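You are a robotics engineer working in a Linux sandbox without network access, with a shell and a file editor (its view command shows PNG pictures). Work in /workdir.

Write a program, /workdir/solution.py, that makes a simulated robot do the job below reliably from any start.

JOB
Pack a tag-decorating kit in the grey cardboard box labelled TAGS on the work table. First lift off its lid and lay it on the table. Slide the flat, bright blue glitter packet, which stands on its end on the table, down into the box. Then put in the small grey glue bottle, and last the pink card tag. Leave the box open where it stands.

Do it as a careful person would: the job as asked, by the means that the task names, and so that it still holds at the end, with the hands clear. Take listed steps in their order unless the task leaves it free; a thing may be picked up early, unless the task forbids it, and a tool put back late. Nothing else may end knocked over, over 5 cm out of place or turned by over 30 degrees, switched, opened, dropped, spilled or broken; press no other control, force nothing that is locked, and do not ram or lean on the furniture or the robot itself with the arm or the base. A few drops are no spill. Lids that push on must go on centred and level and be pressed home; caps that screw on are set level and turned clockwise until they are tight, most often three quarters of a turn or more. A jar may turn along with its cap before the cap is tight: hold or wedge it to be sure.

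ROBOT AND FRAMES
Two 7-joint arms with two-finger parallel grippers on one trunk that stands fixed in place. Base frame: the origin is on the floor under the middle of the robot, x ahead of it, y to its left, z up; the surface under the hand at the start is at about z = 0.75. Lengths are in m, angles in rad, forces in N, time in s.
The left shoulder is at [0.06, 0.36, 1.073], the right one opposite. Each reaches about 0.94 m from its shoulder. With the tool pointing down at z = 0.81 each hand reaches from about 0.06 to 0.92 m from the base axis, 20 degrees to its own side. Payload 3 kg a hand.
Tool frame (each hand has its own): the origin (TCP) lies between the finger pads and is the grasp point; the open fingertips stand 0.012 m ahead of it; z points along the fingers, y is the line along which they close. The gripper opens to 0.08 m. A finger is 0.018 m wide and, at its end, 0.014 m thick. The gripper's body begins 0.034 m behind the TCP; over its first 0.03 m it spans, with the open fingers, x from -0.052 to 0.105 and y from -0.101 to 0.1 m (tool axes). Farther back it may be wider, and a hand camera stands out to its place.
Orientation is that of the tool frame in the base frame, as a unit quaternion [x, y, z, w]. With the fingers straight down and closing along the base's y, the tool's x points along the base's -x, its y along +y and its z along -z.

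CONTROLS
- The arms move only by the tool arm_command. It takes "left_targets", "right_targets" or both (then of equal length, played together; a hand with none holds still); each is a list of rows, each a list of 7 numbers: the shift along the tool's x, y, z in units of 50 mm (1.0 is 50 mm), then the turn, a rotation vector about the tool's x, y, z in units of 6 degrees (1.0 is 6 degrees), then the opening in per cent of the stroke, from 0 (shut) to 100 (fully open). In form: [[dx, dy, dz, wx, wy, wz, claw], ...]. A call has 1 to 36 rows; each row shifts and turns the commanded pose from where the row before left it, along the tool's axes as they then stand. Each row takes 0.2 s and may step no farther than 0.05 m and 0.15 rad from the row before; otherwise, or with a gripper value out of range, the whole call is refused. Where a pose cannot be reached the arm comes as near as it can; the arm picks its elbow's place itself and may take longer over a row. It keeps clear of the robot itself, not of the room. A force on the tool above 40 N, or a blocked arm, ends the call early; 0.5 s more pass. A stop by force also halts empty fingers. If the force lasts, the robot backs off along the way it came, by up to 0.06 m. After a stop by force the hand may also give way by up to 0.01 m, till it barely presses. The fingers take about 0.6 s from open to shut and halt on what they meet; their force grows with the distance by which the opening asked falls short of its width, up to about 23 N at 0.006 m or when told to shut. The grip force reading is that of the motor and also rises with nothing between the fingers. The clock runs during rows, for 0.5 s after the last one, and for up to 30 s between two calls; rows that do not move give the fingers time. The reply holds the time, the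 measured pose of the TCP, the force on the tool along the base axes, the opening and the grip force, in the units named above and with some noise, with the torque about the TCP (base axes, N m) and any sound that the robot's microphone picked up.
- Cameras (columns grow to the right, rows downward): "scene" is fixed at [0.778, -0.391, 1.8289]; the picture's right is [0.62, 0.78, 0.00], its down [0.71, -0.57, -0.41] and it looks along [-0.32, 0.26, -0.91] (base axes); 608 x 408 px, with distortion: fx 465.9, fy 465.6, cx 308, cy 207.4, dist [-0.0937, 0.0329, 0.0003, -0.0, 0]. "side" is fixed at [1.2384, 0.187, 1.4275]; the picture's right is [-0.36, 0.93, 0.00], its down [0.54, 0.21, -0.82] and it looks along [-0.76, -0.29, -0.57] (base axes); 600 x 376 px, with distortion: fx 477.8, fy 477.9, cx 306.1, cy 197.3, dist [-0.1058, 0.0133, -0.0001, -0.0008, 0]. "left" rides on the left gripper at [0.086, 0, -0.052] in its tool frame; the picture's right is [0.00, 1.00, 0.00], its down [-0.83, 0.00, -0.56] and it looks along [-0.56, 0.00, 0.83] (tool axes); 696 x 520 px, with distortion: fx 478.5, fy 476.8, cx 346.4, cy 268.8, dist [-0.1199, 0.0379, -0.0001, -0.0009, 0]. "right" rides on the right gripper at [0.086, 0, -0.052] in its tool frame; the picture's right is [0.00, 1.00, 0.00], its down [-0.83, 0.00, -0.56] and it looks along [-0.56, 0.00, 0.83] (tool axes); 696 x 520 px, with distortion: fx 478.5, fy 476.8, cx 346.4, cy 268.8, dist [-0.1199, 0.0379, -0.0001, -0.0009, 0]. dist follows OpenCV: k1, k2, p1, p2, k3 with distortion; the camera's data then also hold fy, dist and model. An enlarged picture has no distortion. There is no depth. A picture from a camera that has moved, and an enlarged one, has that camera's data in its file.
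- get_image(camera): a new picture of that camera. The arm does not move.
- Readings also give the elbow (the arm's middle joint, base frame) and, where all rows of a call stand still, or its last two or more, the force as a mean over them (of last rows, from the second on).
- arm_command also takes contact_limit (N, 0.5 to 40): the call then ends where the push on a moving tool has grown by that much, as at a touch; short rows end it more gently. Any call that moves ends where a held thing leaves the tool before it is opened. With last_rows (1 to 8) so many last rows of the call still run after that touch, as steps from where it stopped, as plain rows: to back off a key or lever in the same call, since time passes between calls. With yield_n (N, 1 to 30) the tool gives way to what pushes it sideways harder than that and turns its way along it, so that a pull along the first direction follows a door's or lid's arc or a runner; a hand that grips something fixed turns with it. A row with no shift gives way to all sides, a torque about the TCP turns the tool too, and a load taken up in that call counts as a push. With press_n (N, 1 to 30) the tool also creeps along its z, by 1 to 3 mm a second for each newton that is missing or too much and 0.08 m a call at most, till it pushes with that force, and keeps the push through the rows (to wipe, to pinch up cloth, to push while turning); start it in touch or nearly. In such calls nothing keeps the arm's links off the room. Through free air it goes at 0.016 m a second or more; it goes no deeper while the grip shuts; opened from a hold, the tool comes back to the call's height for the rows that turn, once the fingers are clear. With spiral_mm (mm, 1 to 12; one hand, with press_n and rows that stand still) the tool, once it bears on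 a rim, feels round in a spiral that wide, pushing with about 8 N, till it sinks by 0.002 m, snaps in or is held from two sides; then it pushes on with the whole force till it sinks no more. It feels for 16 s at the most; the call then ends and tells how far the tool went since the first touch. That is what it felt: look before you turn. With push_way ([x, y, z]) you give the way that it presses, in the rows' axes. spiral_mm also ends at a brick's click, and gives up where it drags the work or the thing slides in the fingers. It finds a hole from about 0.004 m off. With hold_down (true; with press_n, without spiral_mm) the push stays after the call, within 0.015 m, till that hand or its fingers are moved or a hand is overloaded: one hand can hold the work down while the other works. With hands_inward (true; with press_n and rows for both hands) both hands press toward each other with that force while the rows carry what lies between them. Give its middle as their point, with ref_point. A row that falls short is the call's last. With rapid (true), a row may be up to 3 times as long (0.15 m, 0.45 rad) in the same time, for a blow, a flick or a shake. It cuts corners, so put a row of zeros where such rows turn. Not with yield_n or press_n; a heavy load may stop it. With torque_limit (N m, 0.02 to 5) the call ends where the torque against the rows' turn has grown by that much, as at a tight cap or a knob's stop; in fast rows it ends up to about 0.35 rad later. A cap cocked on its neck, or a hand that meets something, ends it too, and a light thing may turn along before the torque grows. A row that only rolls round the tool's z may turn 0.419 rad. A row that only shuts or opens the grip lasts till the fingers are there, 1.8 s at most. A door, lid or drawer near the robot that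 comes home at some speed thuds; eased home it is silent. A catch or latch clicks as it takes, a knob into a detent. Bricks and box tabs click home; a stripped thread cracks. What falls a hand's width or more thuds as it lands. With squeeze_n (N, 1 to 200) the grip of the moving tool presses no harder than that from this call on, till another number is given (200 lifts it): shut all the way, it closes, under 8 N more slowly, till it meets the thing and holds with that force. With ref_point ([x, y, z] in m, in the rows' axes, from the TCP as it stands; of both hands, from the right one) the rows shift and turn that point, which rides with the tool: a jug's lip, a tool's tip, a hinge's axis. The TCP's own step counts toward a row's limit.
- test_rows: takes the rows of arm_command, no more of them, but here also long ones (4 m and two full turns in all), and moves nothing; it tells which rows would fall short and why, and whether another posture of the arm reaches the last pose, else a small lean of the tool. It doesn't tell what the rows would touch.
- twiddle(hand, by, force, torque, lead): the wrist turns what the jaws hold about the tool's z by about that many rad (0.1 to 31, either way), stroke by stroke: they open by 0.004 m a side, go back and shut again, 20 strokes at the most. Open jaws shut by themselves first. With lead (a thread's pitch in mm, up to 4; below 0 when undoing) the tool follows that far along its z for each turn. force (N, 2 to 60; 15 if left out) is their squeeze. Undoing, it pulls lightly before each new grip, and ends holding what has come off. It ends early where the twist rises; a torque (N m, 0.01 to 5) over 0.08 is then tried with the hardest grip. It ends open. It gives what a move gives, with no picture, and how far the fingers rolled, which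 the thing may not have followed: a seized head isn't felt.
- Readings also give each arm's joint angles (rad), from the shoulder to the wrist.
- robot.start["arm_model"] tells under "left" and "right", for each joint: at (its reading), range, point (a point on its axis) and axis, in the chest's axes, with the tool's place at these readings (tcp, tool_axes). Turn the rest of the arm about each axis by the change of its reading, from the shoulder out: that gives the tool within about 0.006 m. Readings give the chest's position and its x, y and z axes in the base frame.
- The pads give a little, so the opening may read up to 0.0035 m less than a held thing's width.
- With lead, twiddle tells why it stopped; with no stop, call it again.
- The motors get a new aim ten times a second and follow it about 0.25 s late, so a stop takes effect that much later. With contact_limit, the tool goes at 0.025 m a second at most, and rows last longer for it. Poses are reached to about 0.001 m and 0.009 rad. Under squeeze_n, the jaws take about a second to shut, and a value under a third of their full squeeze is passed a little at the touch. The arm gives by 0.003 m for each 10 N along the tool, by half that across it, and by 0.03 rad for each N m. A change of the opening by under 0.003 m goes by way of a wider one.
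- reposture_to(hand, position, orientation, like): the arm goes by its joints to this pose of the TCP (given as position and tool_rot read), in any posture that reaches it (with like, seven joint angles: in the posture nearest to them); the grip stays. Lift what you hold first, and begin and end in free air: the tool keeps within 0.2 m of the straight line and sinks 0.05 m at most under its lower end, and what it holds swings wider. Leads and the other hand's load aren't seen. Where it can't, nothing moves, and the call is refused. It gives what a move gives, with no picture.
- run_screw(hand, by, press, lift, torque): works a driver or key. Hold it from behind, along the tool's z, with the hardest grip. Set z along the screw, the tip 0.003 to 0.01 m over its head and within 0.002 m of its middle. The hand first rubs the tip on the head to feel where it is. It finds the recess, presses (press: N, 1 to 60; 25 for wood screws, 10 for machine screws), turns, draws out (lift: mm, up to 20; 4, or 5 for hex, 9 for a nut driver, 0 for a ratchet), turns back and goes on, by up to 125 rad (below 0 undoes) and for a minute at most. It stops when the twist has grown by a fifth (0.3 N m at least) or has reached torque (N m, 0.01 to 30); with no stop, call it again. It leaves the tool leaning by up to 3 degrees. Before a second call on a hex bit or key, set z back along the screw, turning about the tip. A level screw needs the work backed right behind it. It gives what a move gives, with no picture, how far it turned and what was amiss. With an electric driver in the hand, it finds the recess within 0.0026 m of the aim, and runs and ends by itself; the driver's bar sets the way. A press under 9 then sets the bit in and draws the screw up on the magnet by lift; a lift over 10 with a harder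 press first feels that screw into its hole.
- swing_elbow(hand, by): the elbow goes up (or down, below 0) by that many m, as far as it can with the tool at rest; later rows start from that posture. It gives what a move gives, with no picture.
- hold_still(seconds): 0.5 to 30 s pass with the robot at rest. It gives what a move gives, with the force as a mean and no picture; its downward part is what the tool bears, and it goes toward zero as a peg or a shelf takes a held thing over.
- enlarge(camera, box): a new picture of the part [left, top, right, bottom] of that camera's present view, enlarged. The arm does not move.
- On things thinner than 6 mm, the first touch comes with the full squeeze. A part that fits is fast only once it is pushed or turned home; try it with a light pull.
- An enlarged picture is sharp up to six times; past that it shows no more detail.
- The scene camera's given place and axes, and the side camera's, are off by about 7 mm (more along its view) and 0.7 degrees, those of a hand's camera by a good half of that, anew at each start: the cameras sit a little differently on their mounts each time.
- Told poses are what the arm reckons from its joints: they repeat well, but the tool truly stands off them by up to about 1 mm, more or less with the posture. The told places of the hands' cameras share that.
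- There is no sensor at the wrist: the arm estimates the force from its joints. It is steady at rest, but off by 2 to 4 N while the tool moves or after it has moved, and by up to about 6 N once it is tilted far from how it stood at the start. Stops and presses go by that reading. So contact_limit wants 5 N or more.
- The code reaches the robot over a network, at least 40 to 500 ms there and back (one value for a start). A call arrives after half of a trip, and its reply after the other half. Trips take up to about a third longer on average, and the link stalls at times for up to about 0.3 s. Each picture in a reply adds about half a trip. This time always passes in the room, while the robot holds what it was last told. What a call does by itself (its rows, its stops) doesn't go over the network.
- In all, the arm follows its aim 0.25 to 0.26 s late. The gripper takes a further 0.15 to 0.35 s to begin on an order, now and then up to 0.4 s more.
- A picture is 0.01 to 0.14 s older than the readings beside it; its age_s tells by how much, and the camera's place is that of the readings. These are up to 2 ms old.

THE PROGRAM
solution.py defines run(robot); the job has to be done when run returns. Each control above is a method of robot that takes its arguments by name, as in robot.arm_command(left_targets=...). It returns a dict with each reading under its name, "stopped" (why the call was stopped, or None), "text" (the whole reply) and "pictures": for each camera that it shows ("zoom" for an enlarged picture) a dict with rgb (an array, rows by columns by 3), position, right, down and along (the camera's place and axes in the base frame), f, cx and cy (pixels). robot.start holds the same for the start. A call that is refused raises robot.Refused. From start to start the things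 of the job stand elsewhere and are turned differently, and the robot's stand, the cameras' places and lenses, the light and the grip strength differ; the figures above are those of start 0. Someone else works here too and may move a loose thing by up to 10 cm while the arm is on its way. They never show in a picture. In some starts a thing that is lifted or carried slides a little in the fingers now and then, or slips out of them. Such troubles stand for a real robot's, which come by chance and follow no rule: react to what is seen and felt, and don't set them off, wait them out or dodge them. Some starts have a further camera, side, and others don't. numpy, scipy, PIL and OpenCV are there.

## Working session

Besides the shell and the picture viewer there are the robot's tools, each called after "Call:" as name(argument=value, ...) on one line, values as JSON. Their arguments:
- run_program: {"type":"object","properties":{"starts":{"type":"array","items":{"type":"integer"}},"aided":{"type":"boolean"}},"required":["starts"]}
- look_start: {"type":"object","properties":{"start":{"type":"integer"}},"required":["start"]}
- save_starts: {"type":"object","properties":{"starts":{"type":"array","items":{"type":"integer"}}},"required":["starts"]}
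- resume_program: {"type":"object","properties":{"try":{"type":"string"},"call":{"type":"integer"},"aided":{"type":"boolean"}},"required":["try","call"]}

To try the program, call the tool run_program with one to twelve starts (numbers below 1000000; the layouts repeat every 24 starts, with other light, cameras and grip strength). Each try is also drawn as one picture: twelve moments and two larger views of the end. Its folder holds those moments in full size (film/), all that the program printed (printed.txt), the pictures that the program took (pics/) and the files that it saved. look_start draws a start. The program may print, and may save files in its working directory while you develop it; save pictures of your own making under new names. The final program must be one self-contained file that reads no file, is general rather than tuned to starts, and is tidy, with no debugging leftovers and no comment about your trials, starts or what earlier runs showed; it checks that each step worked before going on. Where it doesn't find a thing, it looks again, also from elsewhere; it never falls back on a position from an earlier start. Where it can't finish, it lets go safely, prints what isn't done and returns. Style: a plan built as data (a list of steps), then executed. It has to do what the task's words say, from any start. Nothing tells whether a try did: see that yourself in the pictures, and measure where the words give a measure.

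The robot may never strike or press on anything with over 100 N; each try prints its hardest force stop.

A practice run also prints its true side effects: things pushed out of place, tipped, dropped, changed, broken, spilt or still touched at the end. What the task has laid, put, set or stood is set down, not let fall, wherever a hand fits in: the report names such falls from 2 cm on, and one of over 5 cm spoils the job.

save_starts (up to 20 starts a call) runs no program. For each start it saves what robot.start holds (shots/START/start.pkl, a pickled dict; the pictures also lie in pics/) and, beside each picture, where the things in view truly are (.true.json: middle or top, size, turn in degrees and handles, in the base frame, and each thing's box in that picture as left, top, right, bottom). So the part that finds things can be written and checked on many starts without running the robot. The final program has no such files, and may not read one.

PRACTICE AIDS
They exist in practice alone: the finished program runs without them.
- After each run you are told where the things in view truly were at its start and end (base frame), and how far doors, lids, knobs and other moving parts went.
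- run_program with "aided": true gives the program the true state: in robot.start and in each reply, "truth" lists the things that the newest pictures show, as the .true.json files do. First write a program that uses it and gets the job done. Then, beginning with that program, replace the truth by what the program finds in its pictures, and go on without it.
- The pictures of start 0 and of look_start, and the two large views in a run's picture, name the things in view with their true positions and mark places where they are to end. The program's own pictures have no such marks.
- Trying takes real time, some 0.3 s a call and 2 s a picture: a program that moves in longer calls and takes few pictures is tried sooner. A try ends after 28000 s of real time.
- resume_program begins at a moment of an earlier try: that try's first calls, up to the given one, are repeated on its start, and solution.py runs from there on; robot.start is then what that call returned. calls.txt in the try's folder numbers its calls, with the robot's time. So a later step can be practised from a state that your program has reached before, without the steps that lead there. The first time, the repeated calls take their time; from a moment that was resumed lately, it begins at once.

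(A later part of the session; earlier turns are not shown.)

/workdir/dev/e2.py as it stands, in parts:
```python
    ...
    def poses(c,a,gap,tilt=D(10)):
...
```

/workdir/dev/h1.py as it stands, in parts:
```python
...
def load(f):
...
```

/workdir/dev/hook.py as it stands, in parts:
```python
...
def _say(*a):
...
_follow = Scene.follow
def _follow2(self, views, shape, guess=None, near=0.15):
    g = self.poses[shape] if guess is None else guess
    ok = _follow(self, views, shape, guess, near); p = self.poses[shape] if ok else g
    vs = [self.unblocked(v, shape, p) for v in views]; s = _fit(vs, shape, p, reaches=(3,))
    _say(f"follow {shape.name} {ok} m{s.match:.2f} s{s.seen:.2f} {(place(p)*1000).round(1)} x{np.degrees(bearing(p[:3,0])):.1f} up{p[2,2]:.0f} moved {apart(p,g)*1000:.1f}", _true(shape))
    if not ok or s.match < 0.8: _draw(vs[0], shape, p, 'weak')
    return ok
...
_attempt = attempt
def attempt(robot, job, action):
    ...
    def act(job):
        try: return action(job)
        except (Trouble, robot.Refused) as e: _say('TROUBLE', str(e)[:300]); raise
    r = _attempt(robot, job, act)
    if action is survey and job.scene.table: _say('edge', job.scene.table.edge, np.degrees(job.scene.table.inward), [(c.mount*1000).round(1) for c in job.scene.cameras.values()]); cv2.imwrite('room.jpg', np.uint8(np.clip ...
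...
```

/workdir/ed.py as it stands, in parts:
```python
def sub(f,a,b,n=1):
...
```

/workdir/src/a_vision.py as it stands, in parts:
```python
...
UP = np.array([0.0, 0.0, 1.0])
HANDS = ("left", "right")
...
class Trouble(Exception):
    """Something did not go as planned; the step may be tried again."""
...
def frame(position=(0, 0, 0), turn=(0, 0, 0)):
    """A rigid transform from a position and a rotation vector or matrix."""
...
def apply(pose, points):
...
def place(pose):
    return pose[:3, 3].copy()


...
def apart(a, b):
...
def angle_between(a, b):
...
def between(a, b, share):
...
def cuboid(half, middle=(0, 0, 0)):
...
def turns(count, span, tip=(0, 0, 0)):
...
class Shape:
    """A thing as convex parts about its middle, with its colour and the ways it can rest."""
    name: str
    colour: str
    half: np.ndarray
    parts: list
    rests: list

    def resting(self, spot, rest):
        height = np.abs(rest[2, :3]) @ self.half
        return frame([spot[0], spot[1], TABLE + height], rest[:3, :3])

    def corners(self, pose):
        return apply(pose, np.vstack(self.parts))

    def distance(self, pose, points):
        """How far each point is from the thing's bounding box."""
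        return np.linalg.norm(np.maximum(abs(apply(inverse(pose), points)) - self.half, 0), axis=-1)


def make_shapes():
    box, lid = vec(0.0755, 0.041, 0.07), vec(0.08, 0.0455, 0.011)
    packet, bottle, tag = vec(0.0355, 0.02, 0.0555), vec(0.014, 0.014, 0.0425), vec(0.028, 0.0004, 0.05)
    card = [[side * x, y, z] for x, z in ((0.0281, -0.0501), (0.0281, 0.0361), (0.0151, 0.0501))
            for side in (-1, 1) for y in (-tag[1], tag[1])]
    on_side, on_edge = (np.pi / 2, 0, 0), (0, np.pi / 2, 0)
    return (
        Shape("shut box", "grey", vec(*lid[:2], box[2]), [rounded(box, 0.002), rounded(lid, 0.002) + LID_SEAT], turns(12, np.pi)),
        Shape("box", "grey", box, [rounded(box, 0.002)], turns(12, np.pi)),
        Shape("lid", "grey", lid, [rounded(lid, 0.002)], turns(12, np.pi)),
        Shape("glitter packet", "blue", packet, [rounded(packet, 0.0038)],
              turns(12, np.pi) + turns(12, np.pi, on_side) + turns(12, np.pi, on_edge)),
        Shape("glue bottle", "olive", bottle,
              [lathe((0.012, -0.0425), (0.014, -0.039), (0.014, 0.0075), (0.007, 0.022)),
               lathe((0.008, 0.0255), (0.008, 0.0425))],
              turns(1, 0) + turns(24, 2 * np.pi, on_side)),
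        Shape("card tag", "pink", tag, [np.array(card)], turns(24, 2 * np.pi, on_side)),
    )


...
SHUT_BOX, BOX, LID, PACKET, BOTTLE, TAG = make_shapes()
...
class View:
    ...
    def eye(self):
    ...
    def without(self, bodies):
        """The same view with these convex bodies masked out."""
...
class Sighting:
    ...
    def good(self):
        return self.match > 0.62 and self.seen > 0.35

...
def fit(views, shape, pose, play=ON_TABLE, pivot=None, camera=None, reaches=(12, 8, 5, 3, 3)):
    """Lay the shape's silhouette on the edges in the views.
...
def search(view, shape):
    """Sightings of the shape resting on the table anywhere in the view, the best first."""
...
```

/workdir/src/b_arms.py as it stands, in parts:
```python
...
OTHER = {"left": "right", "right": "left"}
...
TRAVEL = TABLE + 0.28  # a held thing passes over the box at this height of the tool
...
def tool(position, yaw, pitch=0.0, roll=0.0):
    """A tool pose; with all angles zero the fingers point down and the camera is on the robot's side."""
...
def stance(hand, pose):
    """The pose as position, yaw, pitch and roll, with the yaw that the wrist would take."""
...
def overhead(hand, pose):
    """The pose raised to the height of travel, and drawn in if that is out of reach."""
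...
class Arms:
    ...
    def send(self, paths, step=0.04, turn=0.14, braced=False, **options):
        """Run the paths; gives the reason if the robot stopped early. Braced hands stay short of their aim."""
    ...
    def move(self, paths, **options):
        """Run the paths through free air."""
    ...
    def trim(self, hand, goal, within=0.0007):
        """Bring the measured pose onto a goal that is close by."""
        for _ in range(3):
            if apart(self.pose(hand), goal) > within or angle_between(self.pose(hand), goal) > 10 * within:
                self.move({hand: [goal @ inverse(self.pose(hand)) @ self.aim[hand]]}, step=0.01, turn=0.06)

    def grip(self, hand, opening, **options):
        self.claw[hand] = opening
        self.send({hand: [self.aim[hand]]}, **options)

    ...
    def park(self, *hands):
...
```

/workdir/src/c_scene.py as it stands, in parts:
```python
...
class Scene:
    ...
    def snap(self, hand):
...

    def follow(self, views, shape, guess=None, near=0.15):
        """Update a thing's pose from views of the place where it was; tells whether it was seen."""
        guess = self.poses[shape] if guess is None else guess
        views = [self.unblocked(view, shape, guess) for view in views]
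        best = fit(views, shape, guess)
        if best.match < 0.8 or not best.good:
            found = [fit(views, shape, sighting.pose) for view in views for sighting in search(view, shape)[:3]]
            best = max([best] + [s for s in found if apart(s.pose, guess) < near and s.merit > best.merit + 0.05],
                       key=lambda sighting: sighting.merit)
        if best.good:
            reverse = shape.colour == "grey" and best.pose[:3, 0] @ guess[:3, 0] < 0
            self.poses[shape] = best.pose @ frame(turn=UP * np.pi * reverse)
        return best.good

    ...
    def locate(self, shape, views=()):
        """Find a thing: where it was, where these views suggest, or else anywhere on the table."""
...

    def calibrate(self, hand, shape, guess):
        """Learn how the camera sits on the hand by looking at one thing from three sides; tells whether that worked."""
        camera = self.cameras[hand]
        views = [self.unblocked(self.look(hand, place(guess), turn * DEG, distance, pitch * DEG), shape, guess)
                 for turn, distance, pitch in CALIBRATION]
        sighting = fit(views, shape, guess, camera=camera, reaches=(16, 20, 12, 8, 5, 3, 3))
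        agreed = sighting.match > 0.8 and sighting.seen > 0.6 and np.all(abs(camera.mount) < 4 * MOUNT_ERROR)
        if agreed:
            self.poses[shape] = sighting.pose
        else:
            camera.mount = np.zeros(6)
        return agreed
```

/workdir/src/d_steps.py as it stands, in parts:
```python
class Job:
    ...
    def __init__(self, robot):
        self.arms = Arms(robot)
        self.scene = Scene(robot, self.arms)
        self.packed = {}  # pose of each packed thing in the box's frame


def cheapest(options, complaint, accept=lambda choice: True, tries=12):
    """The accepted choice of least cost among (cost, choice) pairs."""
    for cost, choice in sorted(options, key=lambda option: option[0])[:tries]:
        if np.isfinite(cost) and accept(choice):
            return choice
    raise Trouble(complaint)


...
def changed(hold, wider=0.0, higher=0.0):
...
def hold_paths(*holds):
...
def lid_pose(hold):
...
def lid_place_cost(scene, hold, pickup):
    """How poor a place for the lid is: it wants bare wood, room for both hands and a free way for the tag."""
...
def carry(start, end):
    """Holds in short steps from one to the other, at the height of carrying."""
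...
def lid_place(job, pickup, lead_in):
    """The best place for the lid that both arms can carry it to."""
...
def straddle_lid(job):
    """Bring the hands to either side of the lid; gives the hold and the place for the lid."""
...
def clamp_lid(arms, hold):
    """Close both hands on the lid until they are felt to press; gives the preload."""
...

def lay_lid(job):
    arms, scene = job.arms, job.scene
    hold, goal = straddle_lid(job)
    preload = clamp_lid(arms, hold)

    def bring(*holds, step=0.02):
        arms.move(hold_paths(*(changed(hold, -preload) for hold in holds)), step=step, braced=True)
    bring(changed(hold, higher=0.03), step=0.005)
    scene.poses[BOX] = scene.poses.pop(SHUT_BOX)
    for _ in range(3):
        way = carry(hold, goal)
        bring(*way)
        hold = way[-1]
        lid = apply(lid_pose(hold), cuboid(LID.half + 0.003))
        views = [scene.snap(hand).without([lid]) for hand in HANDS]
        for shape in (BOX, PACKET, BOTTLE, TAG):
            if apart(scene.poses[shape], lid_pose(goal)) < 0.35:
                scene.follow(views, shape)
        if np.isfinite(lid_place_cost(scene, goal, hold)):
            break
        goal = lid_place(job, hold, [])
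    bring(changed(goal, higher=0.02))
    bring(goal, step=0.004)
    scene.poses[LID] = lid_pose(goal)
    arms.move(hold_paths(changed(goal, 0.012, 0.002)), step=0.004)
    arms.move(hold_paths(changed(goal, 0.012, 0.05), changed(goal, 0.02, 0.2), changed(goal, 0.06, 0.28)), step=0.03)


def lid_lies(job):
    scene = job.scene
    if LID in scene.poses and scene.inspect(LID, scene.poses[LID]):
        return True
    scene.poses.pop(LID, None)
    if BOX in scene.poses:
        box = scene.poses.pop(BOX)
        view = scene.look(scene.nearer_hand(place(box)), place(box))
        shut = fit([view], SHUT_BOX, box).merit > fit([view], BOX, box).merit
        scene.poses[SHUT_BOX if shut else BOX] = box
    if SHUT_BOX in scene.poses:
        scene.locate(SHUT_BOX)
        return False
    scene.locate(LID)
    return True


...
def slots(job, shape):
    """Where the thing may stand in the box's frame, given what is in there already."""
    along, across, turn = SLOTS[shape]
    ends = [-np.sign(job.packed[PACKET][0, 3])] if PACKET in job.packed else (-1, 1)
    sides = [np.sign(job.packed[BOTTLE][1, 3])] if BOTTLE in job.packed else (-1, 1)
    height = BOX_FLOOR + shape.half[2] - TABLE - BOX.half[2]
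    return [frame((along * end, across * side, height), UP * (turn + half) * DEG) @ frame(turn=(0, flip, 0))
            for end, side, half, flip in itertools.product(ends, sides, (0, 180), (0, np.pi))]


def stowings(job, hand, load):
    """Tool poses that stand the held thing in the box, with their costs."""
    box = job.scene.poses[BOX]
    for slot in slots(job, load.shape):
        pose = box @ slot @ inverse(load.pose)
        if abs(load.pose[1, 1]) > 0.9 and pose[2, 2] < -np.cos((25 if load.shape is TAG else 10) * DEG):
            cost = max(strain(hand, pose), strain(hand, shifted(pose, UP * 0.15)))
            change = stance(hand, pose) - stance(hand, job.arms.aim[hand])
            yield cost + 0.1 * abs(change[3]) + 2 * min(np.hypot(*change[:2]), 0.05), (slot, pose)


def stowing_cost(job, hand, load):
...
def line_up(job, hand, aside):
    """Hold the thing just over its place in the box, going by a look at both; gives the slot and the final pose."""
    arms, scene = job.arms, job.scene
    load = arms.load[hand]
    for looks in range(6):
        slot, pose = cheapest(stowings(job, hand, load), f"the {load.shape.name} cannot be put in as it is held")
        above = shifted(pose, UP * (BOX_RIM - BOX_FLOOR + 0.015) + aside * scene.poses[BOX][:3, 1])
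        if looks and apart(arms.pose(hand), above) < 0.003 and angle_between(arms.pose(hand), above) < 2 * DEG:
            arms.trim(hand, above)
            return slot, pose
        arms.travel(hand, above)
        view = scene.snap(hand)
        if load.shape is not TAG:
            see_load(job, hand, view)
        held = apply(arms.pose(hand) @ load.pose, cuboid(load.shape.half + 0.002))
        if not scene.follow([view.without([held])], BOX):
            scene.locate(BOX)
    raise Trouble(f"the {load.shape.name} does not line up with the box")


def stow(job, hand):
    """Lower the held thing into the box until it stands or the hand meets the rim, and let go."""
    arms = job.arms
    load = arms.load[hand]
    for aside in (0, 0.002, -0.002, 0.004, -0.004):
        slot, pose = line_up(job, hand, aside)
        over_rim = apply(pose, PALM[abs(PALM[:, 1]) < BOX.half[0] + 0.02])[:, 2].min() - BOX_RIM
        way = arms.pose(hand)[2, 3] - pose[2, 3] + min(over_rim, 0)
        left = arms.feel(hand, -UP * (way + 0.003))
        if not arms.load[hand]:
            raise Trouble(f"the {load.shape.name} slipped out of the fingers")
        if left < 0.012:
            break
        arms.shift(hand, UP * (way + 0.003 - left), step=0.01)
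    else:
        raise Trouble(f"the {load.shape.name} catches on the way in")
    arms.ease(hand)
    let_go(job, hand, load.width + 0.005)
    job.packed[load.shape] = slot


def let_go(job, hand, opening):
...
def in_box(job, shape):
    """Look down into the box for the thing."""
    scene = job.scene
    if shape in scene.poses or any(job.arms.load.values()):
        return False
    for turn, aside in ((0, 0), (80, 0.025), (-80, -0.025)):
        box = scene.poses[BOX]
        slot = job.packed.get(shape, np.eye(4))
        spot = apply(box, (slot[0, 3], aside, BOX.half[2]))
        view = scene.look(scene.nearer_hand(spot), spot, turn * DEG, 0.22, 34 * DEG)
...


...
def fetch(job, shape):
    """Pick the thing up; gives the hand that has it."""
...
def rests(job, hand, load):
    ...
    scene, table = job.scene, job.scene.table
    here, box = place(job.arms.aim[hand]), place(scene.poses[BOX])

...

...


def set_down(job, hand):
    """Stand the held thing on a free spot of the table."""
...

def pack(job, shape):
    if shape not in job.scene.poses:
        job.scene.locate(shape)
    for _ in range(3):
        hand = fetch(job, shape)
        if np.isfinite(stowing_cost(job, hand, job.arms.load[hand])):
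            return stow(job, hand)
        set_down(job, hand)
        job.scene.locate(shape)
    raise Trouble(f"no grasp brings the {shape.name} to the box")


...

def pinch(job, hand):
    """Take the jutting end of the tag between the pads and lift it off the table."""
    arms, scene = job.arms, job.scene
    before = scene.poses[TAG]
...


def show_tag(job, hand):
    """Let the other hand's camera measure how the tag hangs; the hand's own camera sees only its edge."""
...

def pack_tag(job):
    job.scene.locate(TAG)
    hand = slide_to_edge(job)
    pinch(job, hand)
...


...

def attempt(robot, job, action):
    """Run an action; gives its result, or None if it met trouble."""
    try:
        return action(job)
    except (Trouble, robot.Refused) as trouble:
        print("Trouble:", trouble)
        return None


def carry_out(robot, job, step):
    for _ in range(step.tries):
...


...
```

```bash
cd /workdir && grep -v "^\[.*\]   [lr] \[" runs/019_start51/log.txt | cut -c1-190 | sed -n 18,120p; grep -n "left the tool\|SOUND" runs/019_start51/log.txt | cut -c1-220; cat runs/019_start51/printed.txt | tail -20
```

```text
[ 113.7 c55] follow lid True m1.00 s1.00 [631.8 176.9 761. ] x104.2 up1 moved 1.1 TRUE [630. 178. 761.] -75.0 tilt 0
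[ 113.7 c55] > fetch
[ 123.1 c60] follow glitter packet True m1.00 s1.00 [ 603.8 -344.9  805.5] x14.2 up1 moved 0.5 TRUE [ 604. -345.  806.] -166.0 tilt 0
[ 130.0 c63] ! Trouble in fetch stopped in row 5 (right hand): the held thing left the tool; the commanded pose is now the measured one
[ 130.0 c63] TROUBLE stopped in row 5 (right hand): the held thing left the tool; the commanded pose is now the measured one
[ 135.2 c66] follow box True m0.91 s1.00 [ 509.7 -170.5  820. ] x141.2 up1 moved 0.3 TRUE [ 509. -170.  820.] -39.0 tilt 0
[ 135.2 c66] inside glitter packet False 0 TRUE [ 604. -344.  806.] -166.0 tilt 0 TRUE [ 509. -170.  820.] -39.0 tilt 0
[ 138.7 c68] follow box True m0.98 s1.00 [ 510.2 -170.   820. ] x141.3 up1 moved 0.7 TRUE [ 509. -170.  820.] -39.0 tilt 0
[ 138.7 c68] inside glitter packet False 0 TRUE [ 604. -344.  806.] -166.0 tilt 0 TRUE [ 509. -170.  820.] -39.0 tilt 0
[ 144.1 c70] follow box True m0.91 s1.00 [ 509.  -170.2  820. ] x141.3 up1 moved 1.2 TRUE [ 509. -170.  820.] -39.0 tilt 0
[ 144.1 c70] inside glitter packet False 0 TRUE [ 604. -344.  806.] -166.0 tilt 0 TRUE [ 509. -170.  820.] -39.0 tilt 0
[ 157.5 c79] follow glitter packet True m1.00 s1.00 [ 604.5 -344.4  805.5] x14.1 up1 moved 1.7 TRUE [ 604. -344.  806.] -166.0 tilt 0
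[ 157.5 c79] > fetch
[ 162.3 c83] follow glitter packet True m1.00 s1.00 [ 604.  -344.2  805.5] x14.0 up1 moved 0.5 TRUE [ 604. -344.  806.] -166.0 tilt 0
[ 171.5 c89] < fetch right cpu 0.2
[ 171.5 c89] > stow
[ 175.2 c91] load glitter packet True m0.94 s0.51 in hand [ 0.   0.  49.3] lean [-0. -0.] world [ 493.  -156.8  960.7] TRUE [ 493. -156.  962.] -129.0 tilt 1
[ 175.2 c91] follow box True m0.95 s0.76 [ 509.4 -170.6  820. ] x141.4 up1 moved 0.6 TRUE [ 509. -170.  820.] -39.0 tilt 0
[ 188.1 c96] < stow  cpu 0.1
[ 191.3 c98] follow box True m1.00 s1.00 [ 509.2 -170.   820. ] x141.3 up1 moved 0.6 TRUE [ 509. -170.  820.] -39.0 tilt 0
[ 191.3 c98] inside glitter packet True 10868 TRUE [ 491. -157.  810.] -128.0 tilt 0 TRUE [ 509. -170.  820.] -39.0 tilt 0
[ 191.3 c98] > fetch
[ 199.8 c102] follow glue bottle True m0.95 s1.00 [473.6 -26.3 792.5] x-6.4 up1 moved 3.7 TRUE [472. -26. 792.] 91.0 tilt 0
[ 207.2 c106] follow glue bottle True m1.00 s1.00 [471.8 -26.8 792.5] x-0.3 up1 moved 1.9 TRUE [472. -26. 792.] 91.0 tilt 0
[ 214.7 c110] follow glue bottle True m0.98 s1.00 [473.3 -26.2 792.5] x7.4 up1 moved 1.6 TRUE [472. -26. 792.] 91.0 tilt 0
[ 222.1 c114] follow glue bottle True m0.98 s1.00 [471.8 -26.7 792.5] x2.6 up1 moved 1.5 TRUE [472. -26. 792.] 91.0 tilt 0
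[ 230.1 c119] < fetch right cpu 1.5
[ 230.1 c119] > stow
[ 230.9 c120] ! Trouble in stow stopped in row 1 (right hand): the held thing left the tool; the commanded pose is now the measured one
[ 230.9 c120] TROUBLE stopped in row 1 (right hand): the held thing left the tool; the commanded pose is now the measured one
[ 236.9 c123] follow box True m0.92 s1.00 [ 509.2 -170.1  820. ] x141.3 up1 moved 0.0 TRUE [ 509. -170.  820.] -39.0 tilt 0
[ 236.9 c123] inside glue bottle False 28 TRUE [471. -26. 792.] 92.0 tilt 0 TRUE [ 509. -170.  820.] -39.0 tilt 0
[ 240.3 c125] follow box True m0.97 s1.00 [ 510.  -169.5  820. ] x141.4 up1 moved 1.0 TRUE [ 509. -170.  820.] -39.0 tilt 0
[ 240.3 c125] inside glue bottle False 0 TRUE [471. -26. 792.] 92.0 tilt 0 TRUE [ 509. -170.  820.] -39.0 tilt 0
[ 245.8 c127] follow box True m0.89 s1.00 [ 508.8 -169.5  820. ] x141.4 up1 moved 1.2 TRUE [ 509. -170.  820.] -39.0 tilt 0
[ 245.8 c127] inside glue bottle False 11 TRUE [471. -26. 792.] 92.0 tilt 0 TRUE [ 509. -170.  820.] -39.0 tilt 0
[ 260.6 c136] follow glue bottle True m0.98 s1.00 [471.6 -26.4 792.5] x2.1 up1 moved 1.6 TRUE [471. -26. 792.] 92.0 tilt 0
[ 260.6 c136] > fetch
[ 268.4 c140] follow glue bottle True m0.97 s1.00 [472.7 -25.9 792.5] x12.3 up1 moved 1.2 TRUE [471. -26. 792.] 92.0 tilt 0
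[ 282.4 c145] follow glue bottle True m0.97 s1.00 [471.7 -25.7 792.5] x21.2 up1 moved 1.0 TRUE [471. -26. 792.] 92.0 tilt 0
[ 284.0 c148] follow glue bottle True m0.98 s1.00 [471.8 -25.9 792.5] x36.1 up1 moved 0.1 TRUE [471. -26. 792.] 92.0 tilt 0
[ 285.6 c151] follow glue bottle True m0.99 s1.00 [471.8 -25.8 792.5] x33.6 up1 moved 0.1 TRUE [471. -26. 792.] 92.0 tilt 0
[ 292.4 c155] < fetch left cpu 1.5
[ 292.4 c155] > stow
[ 297.4 c157] load glue bottle True m0.95 s0.67 in hand [ 0.   0.  46.3] lean [-0. -0.] world [ 546.4 -176.4  946.1] TRUE [ 546. -175.  947.] 20.0 tilt 1
[ 297.4 c157] follow box True m0.94 s0.88 [ 509.6 -170.4  820. ] x140.8 up1 moved 1.2 TRUE [ 509. -170.  820.] -39.0 tilt 0
[ 310.3 c162] < stow  cpu 0.1
[ 319.9 c165] follow box True m0.87 s1.00 [ 510.5 -170.1  820. ] x140.9 up1 moved 0.9 TRUE [ 510. -170.  820.] -39.0 tilt 0
[ 319.9 c165] inside glue bottle True 879 TRUE [ 546. -176.  796.] 20.0 tilt 0 TRUE [ 510. -170.  820.] -39.0 tilt 0
[ 327.8 c168] follow card tag True m1.00 s1.00 [471.1 143.6 750.4] x95.5 up0 moved 0.7 TRUE [470. 144. 750.] -84.0 tilt 0
[ 327.8 c168] > slide_to_edge
[ 327.8 c168] > choose_berth
[ 332.0 c170] < choose_berth Berth(hand='right', across=np.float64(0.1), skew=np.float64(0.0)) cpu 0.0
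[ 332.0 c170] > next_stroke
[ 332.0 c170] < next_stroke left op 0.068 shift [  5. -46.   0.] turn 0 cpu 0.2
[ 342.7 c173] follow card tag True m1.00 s0.89 [471.4 143.3 750.4] x94.9 up0 moved 0.4 TRUE [470. 144. 750.] -84.0 tilt 0
[ 351.6 c178] follow card tag True m1.00 s1.00 [477.  100.3 750.4] x95.1 up0 moved 2.3 TRUE [475. 101. 750.] -84.0 tilt 0
[ 351.6 c178] > next_stroke
[ 351.6 c178] < next_stroke left op 0.016 shift [-46.  -2.   0.] turn 0 cpu 0.1
[ 362.9 c181] follow card tag True m1.00 s0.80 [476.4 100.9 750.4] x95.3 up0 moved 0.8 TRUE [475. 101. 750.] -84.0 tilt 0
[ 371.7 c186] follow card tag True m1.00 s1.00 [434.1  98.9 750.4] x95.3 up0 moved 0.9 TRUE [433.  99. 750.] -84.0 tilt 0
[ 376.7 c188] < slide_to_edge right cpu 0.6
[ 376.7 c188] > pinch
[ 384.6 c191] follow card tag True m1.00 s0.89 [434.  100.2 750.4] x96.0 up0 moved 1.3 TRUE [433.  99. 750.] -84.0 tilt 0
[ 404.2 c200]    SOUND  [[1.0, 0.0, 0.0], [0.0, 1.0, 0.0], [0.0, 0.0, 1.0]] heard: thud stopped in row 15 (right hand): the held thing left the tool; the commanded pose is now the mea
[ 408.0 c200] ! Trouble in pinch stopped in row 15 (right hand): the held thing left the tool; the commanded pose is now the measured one
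[ 408.0 c200] TROUBLE stopped in row 15 (right hand): the held thing left the tool; the commanded pose is now the measured one
[ 412.6 c202] follow box True m0.91 s1.00 [ 510.4 -170.3  820. ] x141.0 up1 moved 0.2 TRUE [ 510. -170.  820.] -39.0 tilt 0
[ 412.6 c202] inside card tag False 13 TRUE [472.  62. 750.] -55.0 tilt 0 TRUE [ 510. -170.  820.] -39.0 tilt 0
[ 416.1 c204] follow box True m0.97 s1.00 [ 511.2 -170.2  820. ] x141.0 up1 moved 0.7 TRUE [ 510. -170.  820.] -39.0 tilt 0
[ 416.1 c204] inside card tag False 12 TRUE [472.  62. 750.] -55.0 tilt 0 TRUE [ 510. -170.  820.] -39.0 tilt 0
[ 421.6 c206] follow box True m0.90 s1.00 [ 510.1 -170.   820. ] x141.0 up1 moved 1.0 TRUE [ 510. -170.  820.] -39.0 tilt 0
[ 421.6 c206] inside card tag False 0 TRUE [472.  62. 750.] -55.0 tilt 0 TRUE [ 510. -170.  820.] -39.0 tilt 0
[ 437.1 c215] follow card tag True m1.00 s1.00 [472.8  61.7 750.4] x124.2 up0 moved 4.3 TRUE [472.  62. 750.] -55.0 tilt 0
[ 437.1 c215] > slide_to_edge
[ 437.1 c215] > choose_berth
[ 441.7 c217] < choose_berth Berth(hand='right', across=np.float64(0.1), skew=np.float64(0.0)) cpu 0.0
[ 441.7 c217] > next_stroke
[ 441.7 c217] < next_stroke left op 0.068 shift [ 4. 36.  0.] turn -34 cpu 0.0
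[ 452.8 c220] follow card tag True m0.99 s0.89 [472.7  61.9 750.4] x124.0 up0 moved 0.2 TRUE [472.  62. 750.] -55.0 tilt 0
[ 462.5 c225] follow card tag True m1.00 s1.00 [477.2  95.4 750.4] x90.0 up0 moved 0.5 TRUE [476.  96. 750.] -89.0 tilt 0
[ 462.5 c225] > next_stroke
[ 462.5 c225] < next_stroke left op 0.016 shift [-46.   3.   0.] turn 0 cpu 0.1
[ 473.8 c228] follow card tag True m1.00 s0.79 [477.   96.  750.4] x90.1 up0 moved 0.6 TRUE [476.  96. 750.] -89.0 tilt 0
[ 482.6 c233] follow card tag True m1.00 s1.00 [433.5  98.  750.4] x89.9 up-0 moved 0.9 TRUE [432.  98. 750.] -90.0 tilt 0
[ 487.6 c235] < slide_to_edge right cpu 0.5
[ 487.6 c235] > pinch
[ 495.7 c238] follow card tag True m1.00 s0.91 [433.4  99.  750.4] x90.6 up-0 moved 0.9 TRUE [432.  98. 750.] -90.0 tilt 0
[ 516.3 c247] < pinch  cpu 0.1
[ 516.3 c247] > show_tag
[ 525.1 c250] load card tag True m1.00 s0.89 in hand [ 0.  -0.  49.7] lean [-0. -0.] world [ 530.6 -170.1  989.8] TRUE [ 530. -169.  989.] -180.0 tilt 90
[ 525.1 c250] < show_tag  cpu 0.1
[ 525.1 c250] > stow
[ 535.9 c253] follow box True m0.81 s0.81 [ 510.4 -169.7  820. ] x140.8 up1 moved 0.5 TRUE [ 510. -170.  820.] -39.0 tilt 0
[ 550.9 c260] < stow  cpu 0.1
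[ 556.5 c262] follow box True m0.88 s1.00 [ 510.4 -170.3  820. ] x140.9 up1 moved 0.7 TRUE [ 510. -170.  820.] -39.0 tilt 0
[ 556.5 c262] inside card tag True 6045 TRUE [ 526. -209.  801.] -39.0 tilt 70 TRUE [ 510. -170.  820.] -39.0 tilt 0
73:[ 130.0 c63]   r [ 619.  -340.8  890.6] [14.3 -0.2  0.1] err [0.1 0.3 0.4] 0.2 F [ 0.5  0.4 -0.6] op 0.0  stopped in row 5 (right hand): the held thing left the tool; [-0.06, 0.29, 0.2]
74:[ 130.0 c63] ! Trouble in fetch stopped in row 5 (right hand): the held thing left the tool; the commanded pose is now the measured one
75:[ 130.0 c63] TROUBLE stopped in row 5 (right hand): the held thing left the tool; the commanded pose is now the measured one
137:[ 230.9 c120]   r [472.1 -26.8 867.9] [47.6 -0.2 -0.1] err [ -74.1  149.8 -124.1] 3.7 F [-0.1 -0.3  0.5] op 0.0  stopped in row 1 (right hand): the held thing left the tool; [-0.04, 0.09, -0.02]
138:[ 230.9 c120] ! Trouble in stow stopped in row 1 (right hand): the held thing left the tool; the commanded pose is now the measured one
139:[ 230.9 c120] TROUBLE stopped in row 1 (right hand): the held thing left the tool; the commanded pose is now the measured one
229:[ 404.2 c200]    SOUND  [[1.0, 0.0, 0.0], [0.0, 1.0, 0.0], [0.0, 0.0, 1.0]] heard: thud stopped in row 15 (right hand): the held thing left the tool; the commanded pose is now the mea
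230:[ 408.0 c200]   r [ 483.3  103.8 1029.6] [95.3  0.2 -0. ] err [-0.6  0.4 -0.4] 0.2 F [ 1.4 -0.1  0.5] op 0.0  stopped in row 15 (right hand): the held thing left the tool [0.16, 0.35, 0.05]
231:[ 408.0 c200] ! Trouble in pinch stopped in row 15 (right hand): the held thing left the tool; the commanded pose is now the measured one
232:[ 408.0 c200] TROUBLE stopped in row 15 (right hand): the held thing left the tool; the commanded pose is now the measured one
282:[ 504.9 c242]   r [386.4  98.8 757.5] [90.  -0.1 56.3] err [-0.1  0.7 -0.8] 0.3 F [1.5 1.6 0.7] op 0.0074  stopped in row 3 (right hand): the held thing left the tool; [0.02, -0.28, -0.22]
5 done; Trouble: stopped in row 5 (right hand): the held thing left the tool; the commanded pose is now the measured o | Trouble: stopped in row 1 (right hand): the held thing left the tool; the commanded pose is now the measured o | Trouble: stopped in row 15 (right hand): the held thing left the tool; the commanded pose is now the measured  calls 263 sim 560.4 real 621
```

```bash
cd /workdir && cat st.py; python3 st.py 019 0.8 4 | cut -c1-200 | head -70
```

```text
import sys,re,glob,numpy as np
pat=sys.argv[1]; lim=float(sys.argv[2]) if len(sys.argv)>2 else 0.75; elim=float(sys.argv[3]) if len(sys.argv)>3 else 2.5
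for f in sorted(glob.glob(f'runs/{pat}*/log.txt')):
    cal=False
    for l in open(f):
        if '] edge ' in l: cal=True
        m=re.match(r'\[ *[\d.]+ c(\d+)\] follow (.*?) (True|False) m([\d.]+) s([\d.]+) \[(.*?)\] x(\S+) up\S+ moved (\S+) ?(?:TRUE \[(.*?)\] (\S+))?',l)
        if not m or not cal: continue
        p=np.array(m[6].split(),float); e=0; a=0
        if m[9]:
            e=np.linalg.norm((p-np.array(m[9].split(),float))[:2]); a=(float(m[7])-float(m[10])+90)%180-90 if 'bottle' not in m[2] else 0
        if (float(m[4])<lim or e>elim or abs(a)>2) and float(m[5])>0.35: print(f.split('/')[1][4:],'c'+m[1],m[2],m[3],'m',m[4],'s',m[5],'moved',m[8],'err %.1f %.1f'%(e,a))
start50 c48 box True m 0.80 s 0.36 moved 6.0 err 6.1 -1.0
start53 c48 glue bottle True m 0.98 s 0.53 moved 3.6 err 4.9 0.0
start53 c90 box True m 0.72 s 0.91 moved 0.9 err 1.2 0.1
start59 c103 card tag False m 0.01 s 0.89 moved 0.0 err 51.2 -9.7
start63 c48 glue bottle True m 0.92 s 0.37 moved 38.6 err 26.1 0.0
start67 c100 card tag False m 0.00 s 0.71 moved 0.0 err 80.8 8.4
```

```bash
cd /workdir && for f in runs/01[3-9]_*/log.txt; do awk -v f=$f '/> straddle_lid/{on=1} /< straddle_lid|TROUBLE/{on=0} on&&/follow shut box/{s=s" | "$(NF>0?0:0)} END{}' $f; python3 - $f <<'E'
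import sys,re
on=False;o=[]
for l in open(sys.argv[1]):
    if '> straddle_lid' in l: on=True
    if ('< straddle_lid' in l or 'TROUBLE' in l) and on: break
    m=re.search(r'follow shut box (\w+) (m\S+ s\S+).*moved (\S+)',l)
    if on and m: o.append(m[2]+' '+m[3])
print(sys.argv[1][5:17],o)
E
done
```

```text
013_start38/ ['m0.48 s0.78 0.0']
014_start38/ ['m0.66 s0.78 1.2', 'm0.59 s0.51 0.0']
015_start38/ ['m0.79 s0.78 0.6', 'm0.74 s0.50 1.6']
015_start40/ ['m0.97 s0.83 0.6', 'm0.98 s0.50 0.1']
016_start48/ ['m0.96 s0.82 1.0', 'm1.00 s0.50 0.2']
016_start49/ ['m0.94 s0.83 0.6', 'm0.98 s0.50 0.2']
016_start52/ ['m0.81 s0.79 0.5', 'm0.78 s0.64 0.2']
016_start54/ ['m0.93 s0.72 2.1', 'm1.00 s0.31 0.0']
016_start57/ ['m0.81 s0.79 0.5', 'm0.77 s0.63 0.3']
016_start59/ ['m0.91 s0.81 0.7', 'm0.89 s0.65 0.2']
016_start61/ ['m0.92 s0.72 0.8', 'm0.93 s0.55 0.3']
016_start63/ ['m0.85 s0.83 1.6', 'm0.98 s0.50 0.3']
016_start65/ ['m0.87 s0.92 0.9', 'm0.99 s0.60 0.2']
016_start67/ ['m0.97 s0.82 0.8', 'm1.00 s0.51 0.1']
016_start68/ []
016_start71/ ['m0.97 s0.83 1.2', 'm0.98 s0.50 0.3']
017_start48/ []
018_start48/ []
019_start48/ ['m0.99 s0.85 0.3', 'm0.99 s0.51 0.2']
019_start50/ ['m0.98 s0.83 0.7', 'm1.00 s0.51 0.2']
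019_start51/ ['m0.94 s0.83 0.5', 'm0.98 s0.51 0.1']
019_start53/ ['m0.94 s0.80 0.5', 'm0.96 s0.65 0.6']
019_start54/ ['m0.99 s0.72 0.8', 'm1.00 s0.33 0.0']
019_start55/ ['m0.97 s0.81 0.7', 'm1.00 s0.49 0.3']
019_start56/ ['m0.96 s0.83 0.5', 'm0.99 s0.50 0.1']
019_start57/ ['m0.95 s0.80 0.9', 'm0.97 s0.63 0.1']
019_start59/ ['m0.95 s0.81 0.5', 'm0.99 s0.65 0.2']
019_start63/ ['m0.99 s0.84 0.9', 'm0.99 s0.50 0.3']
019_start67/ ['m0.99 s0.83 0.4', 'm0.97 s0.51 0.5']
019_start68/ ['m0.99 s0.88 0.2', 'm1.00 s0.52 0.2']
```

```bash
cd /workdir && cat ed.py build.sh && cat > /tmp/e1.py <<'E'
import sys; sys.path.insert(0,'/workdir')
from ed import sub
sub('a','''    """A thing as convex parts about its middle, with its colour and the ways it can rest."""
    name: str
    colour: str
    half: np.ndarray
    parts: list
    rests: list
''','''    """A thing as convex parts about its middle, with its colour and the ways it can rest."""
    name: str
    colour: str
    half: np.ndarray
    parts: list
    rests: list
    symmetry: int = 2

    def alike(self, pose, other):
        """Of the poses that look the same as this one, the one turned most like the other."""
        return min((pose @ spin for spin in turns(self.symmetry, 2 * np.pi)), key=lambda at: angle_between(at, other))
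''')
sub('a','''turns(1, 0) + turns(24, 2 * np.pi, on_side)),''','''turns(1, 0) + turns(24, 2 * np.pi, on_side), symmetry=360),''')
sub('a','self.match > 0.62 and self.seen > 0.35','self.match > 0.62 and self.seen > 0.2')
sub('c','''        if best.match < 0.8 or not best.good:
            found = [fit(views, shape, sighting.pose) for view in views for sighting in search(view, shape)[:3]]
            best = max([best] + [s for s in found if apart(s.pose, guess) < near and s.merit > best.merit + 0.05],
                       key=lambda sighting: sighting.merit)
        if best.good:
            reverse = shape.colour == "grey" and best.pose[:3, 0] @ guess[:3, 0] < 0
            self.poses[shape] = best.pose @ frame(turn=UP * np.pi * reverse)
        return best.good''','''        if best.match < 0.8 or best.seen < 0.35:
            found = [fit(views, shape, sighting.pose) for view in views for sighting in search(view, shape)[:3]]
            better = [s for s in found if s.seen > 0.6 and s.merit > best.merit + 0.05 and apart(s.pose, guess) < 0.15]
            best = max(better, key=lambda sighting: sighting.merit, default=best)
        if best.good:
            self.poses[shape] = shape.alike(best.pose, guess)
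        return best.good''')
sub('c','def follow(self, views, shape, guess=None, near=0.15):','def follow(self, views, shape, guess=None):')
sub('h','def _follow2(self, views, shape, guess=None, near=0.15):','def _follow2(self, views, shape, guess=None):')
sub('h','_follow(self, views, shape, guess, near)','_follow(self, views, shape, guess)')
sub('c','''    def calibrate(self, hand''','''    def recall(self, shape):
        """A thing's pose as last seen; it is looked for if it was lost from view."""
        if shape not in self.poses:
            self.locate(shape)
        return self.poses[shape]

    def calibrate(self, hand''')
# pack
sub('d','''    if shape not in job.scene.poses:
        job.scene.locate(shape)
    for _ in range(3):
        hand = fetch(job, shape)
        if np.isfinite(stowing_cost(job, hand, job.arms.load[hand])):
            return stow(job, hand)
        set_down(job, hand)
        job.scene.locate(shape)
''','''    for _ in range(3):
        job.scene.locate(shape)
        hand = fetch(job, shape)
        if np.isfinite(stowing_cost(job, hand, job.arms.load[hand])):
            return stow(job, hand)
        set_down(job, hand)
''')
sub('d','''        box = scene.poses[BOX]
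        slot = job.packed.get(shape, np.eye(4))''','''        box = scene.recall(BOX)
        slot = job.packed.get(shape, np.eye(4))''')
sub('d','''    box = job.scene.poses[BOX]
    for slot in slots''','''    box = job.scene.recall(BOX)
    for slot in slots''')
sub('d','''    ends = [-np.sign(job.packed[PACKET][0, 3])] if PACKET in job.packed else (-1, 1)
    sides = [np.sign(job.packed[BOTTLE][1, 3])] if BOTTLE in job.packed else (-1, 1)
''','''    others = {other: slot for other, slot in job.packed.items() if other is not shape}
    ends = [-np.sign(others[PACKET][0, 3])] if PACKET in others else (-1, 1)
    sides = [np.sign(others[BOTTLE][1, 3])] if BOTTLE in others else (-1, 1)
''')
sub('d','''self.packed = {}  # pose of each packed thing in the box's frame''','''self.packed = {}  # each thing's place in the box's frame, once it is on its way there''')
sub('d','''going by a look at both; gives the slot and the final pose."""''','''going by a look at both; gives the final tool pose."""''')
sub('d','''        slot, pose = cheapest(stowings(job, hand, load), f"the {load.shape.name} cannot be put in as it is held")
''','''        slot, pose = cheapest(stowings(job, hand, load), f"the {load.shape.name} cannot be put in as it is held")
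        job.packed[load.shape] = slot
''')
sub('d','''            return slot, pose
''','''            return pose
''')
sub('d','''    load = arms.load[hand]
    for aside in (0, 0.002, -0.002, 0.004, -0.004):
        slot, pose = line_up(job, hand, aside)
''','''    load, stops = arms.load[hand], []
    for aside in (0, 0.002, -0.002, 0.004, -0.004):
        if load.shape is TAG:
            show_tag(job, hand)
        pose = line_up(job, hand, aside)
''')
sub('d','''        if left < 0.012:
            break
''','''        on_another = left < 0.045 and any(abs(left - stop) < 0.004 for stop in stops)
        if left < 0.012 or on_another:
            break
        stops.append(left)
''')
sub('d','''    let_go(job, hand, load.width + 0.005)
    job.packed[load.shape] = slot
''','''    let_go(job, hand, load.width + 0.005)
''')
sub('d','''    pinch(job, hand)
    show_tag(job, hand)
''','''    pinch(job, hand)
''')
sub('d','''    """Run an action; gives its result, or None if it met trouble."""
    try:
        return action(job)
    except (Trouble, robot.Refused) as trouble:
        print("Trouble:", trouble)
        return None
''','''    """Run an action; gives its result, or None if it met trouble of any kind."""
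    try:
        return action(job)
    except Exception as trouble:
        print(f"{type(trouble).__name__}: {trouble}")
        return None
''')
sub('d','attempt(robot, job','attempt(job',0)
sub('d','carry_out(robot, job','carry_out(job',0)
sub('h','''def attempt(robot, job, action):''','def attempt(job, action):')
sub('h','''        except (Trouble, robot.Refused) as e: _say('TROUBLE', str(e)[:300]); raise
    r = _attempt(robot, job, act)''','''        except Exception as e: _say('TROUBLE', str(e)[:300] if isinstance(e, Trouble) else _tb.format_exc()); raise
    r = _attempt(job, act)''')
E
python3 /tmp/e1.py
```

```text
def sub(f,a,b,n=1):
    f=f if '/' in f else {'a':'src/a_vision.py','b':'src/b_arms.py','c':'src/c_scene.py','d':'src/d_steps.py','h':'dev/hook.py'}[f]
    s=open('/workdir/'+f).read(); assert s.count(a)>=1,(f,a)
    if n==1: assert s.count(a)==1,(f,a,s.count(a))
    open('/workdir/'+f,'w').write(s.replace(a,b))
#!/bin/bash
cd /workdir; cat src/a_vision.py src/b_arms.py src/c_scene.py src/d_steps.py > dev/sol.py
if [ "$1" = final ]; then cp dev/sol.py solution.py; else cat dev/sol.py dev/hook.py $1 > solution.py; fi
python3 -m py_compile solution.py; wc -l dev/sol.py
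```

```bash
cd /workdir && cat > /tmp/e2.py <<'E'
import sys; sys.path.insert(0,'/workdir')
from ed import sub
sub('d','''    box = job.scene.recall(BOX)
    for slot in slots''','''    box = job.scene.poses[BOX]
    for slot in slots''')
sub('d','''def pack(job, shape):
''','''def pack(job, shape):
    job.scene.recall(BOX)
''')
sub('d','''def pack_tag(job):
''','''def pack_tag(job):
    job.scene.recall(BOX)
''')
sub('d','place(job.arms.aim[hand]), place(scene.poses[BOX])','place(job.arms.aim[hand]), place(scene.poses.get(BOX, job.arms.aim[hand]))')
s=open('/workdir/src/d_steps.py').read()
a=s.index('def lay_lid(job):'); b=s.index('def lid_lies(job):')
s=s[:a]+'''def place_is_free(job, hold, goal):
    """From over the lid's place, look whether anything has been put there meanwhile."""
    scene = job.scene
    lid = apply(lid_pose(hold), cuboid(LID.half + 0.003))
    views = [scene.snap(hand).without([lid]) for hand in HANDS]
    for shape in (BOX, PACKET, BOTTLE, TAG):
        if apart(scene.poses[shape], lid_pose(goal)) < 0.35:
            scene.follow(views, shape)
    return np.isfinite(lid_place_cost(scene, goal, hold))


def lay_lid(job):
    """Lift the lid off and lay it on the table, or back on the box if no place stays free."""
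    arms, scene = job.arms, job.scene
    scene.recall(SHUT_BOX)
    pickup, goal = straddle_lid(job)
    preload = clamp_lid(arms, pickup)

    def bring(*holds, step=0.02):
        arms.move(hold_paths(*(changed(hold, -preload) for hold in holds)), step=step, braced=True)
        return holds[-1]
    hold = bring(changed(pickup, higher=0.03), step=0.005)
    scene.poses[BOX] = scene.poses.pop(SHUT_BOX)
    for changes_left in (2, 1, 0):
        hold = bring(*carry(hold, goal))
        if place_is_free(job, hold, goal):
            scene.poses[LID] = lid_pose(goal)
            break
        goal = attempt(job, lambda job: lid_place(job, hold, [])) if changes_left else None
        if goal is None:
            goal = pickup
            bring(*carry(hold, goal))
            break
    bring(changed(goal, higher=0.025))
    bring(goal, step=0.004)
    arms.move(hold_paths(changed(goal, 0.012, 0.002)), step=0.004)
    clear = TRAVEL + 0.01 - goal[2]
    arms.move(hold_paths(changed(goal, 0.012, 0.05), changed(goal, 0.02, clear - 0.08), changed(goal, 0.06, clear)),
              step=0.03)


'''+s[b:]
a=s.index('def attempt(job, action):'); b=s.index('def carry_out(')
att=s[a:b]; s=s[:a]+s[b:]
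s=s.replace('def cheapest(options', att+'def cheapest(options',1)
open('/workdir/src/d_steps.py','w').write(s)
E
python3 /tmp/e2.py
cat > dev/drop.py <<'E'

# forced drops (development only)
_line = line_up
_dropped = set()
def line_up(job, hand, aside):
    arms = job.arms; load = arms.load[hand]
    if load.shape is not TAG and load.shape not in _dropped:
        _dropped.add(load.shape)
        rng = np.random.default_rng(int(abs(arms.robot.start['left_position'][0]) * 1e4) + len(_dropped))
        slot, pose = cheapest(stowings(job, hand, load), 'x')
        a, b = overhead(hand, arms.aim[hand]), overhead(hand, pose)
        share = rng.choice([-0.5, 0, 0.3, 0.6])
        arms.park(OTHER[hand])
        path = [between(arms.aim[hand], a, 0.5)] if share < 0 else [a, tool(*(lambda s: (s[:3], *s[3:]))(stance(hand, a) * (1 - share) + stance(hand, b) * share))]
        arms.move({hand: path}, step=0.03, turn=0.1)
        arms.claw[hand] = load.width + 0.004
        arms.send({hand: [frame((0,0,0)) @ arms.aim[hand] @ frame((0.01, 0, 0), (0, 0.25 * rng.uniform(-1, 1), 0))]}, step=0.003, turn=0.05)
        arms.load[hand] = None
        _say('FORCED DROP', load.shape.name, share)
        raise Trouble('forced drop')
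    return _line(job, hand, aside)
E
./build.sh dev/drop.py
```

```text
1608 dev/sol.py
```

```bash
cd /workdir && python3 - <<'E'
from ed import sub
sub('d','''    arms, scene = job.arms, job.scene
    scene.recall(SHUT_BOX)
''','''    arms, scene = job.arms, job.scene
    if BOX in scene.poses:
        raise Trouble("the lid is off the box but is not seen on the table")
    scene.recall(SHUT_BOX)
''')
E
./build.sh dev/drop.py
```

```text
1610 dev/sol.py
```

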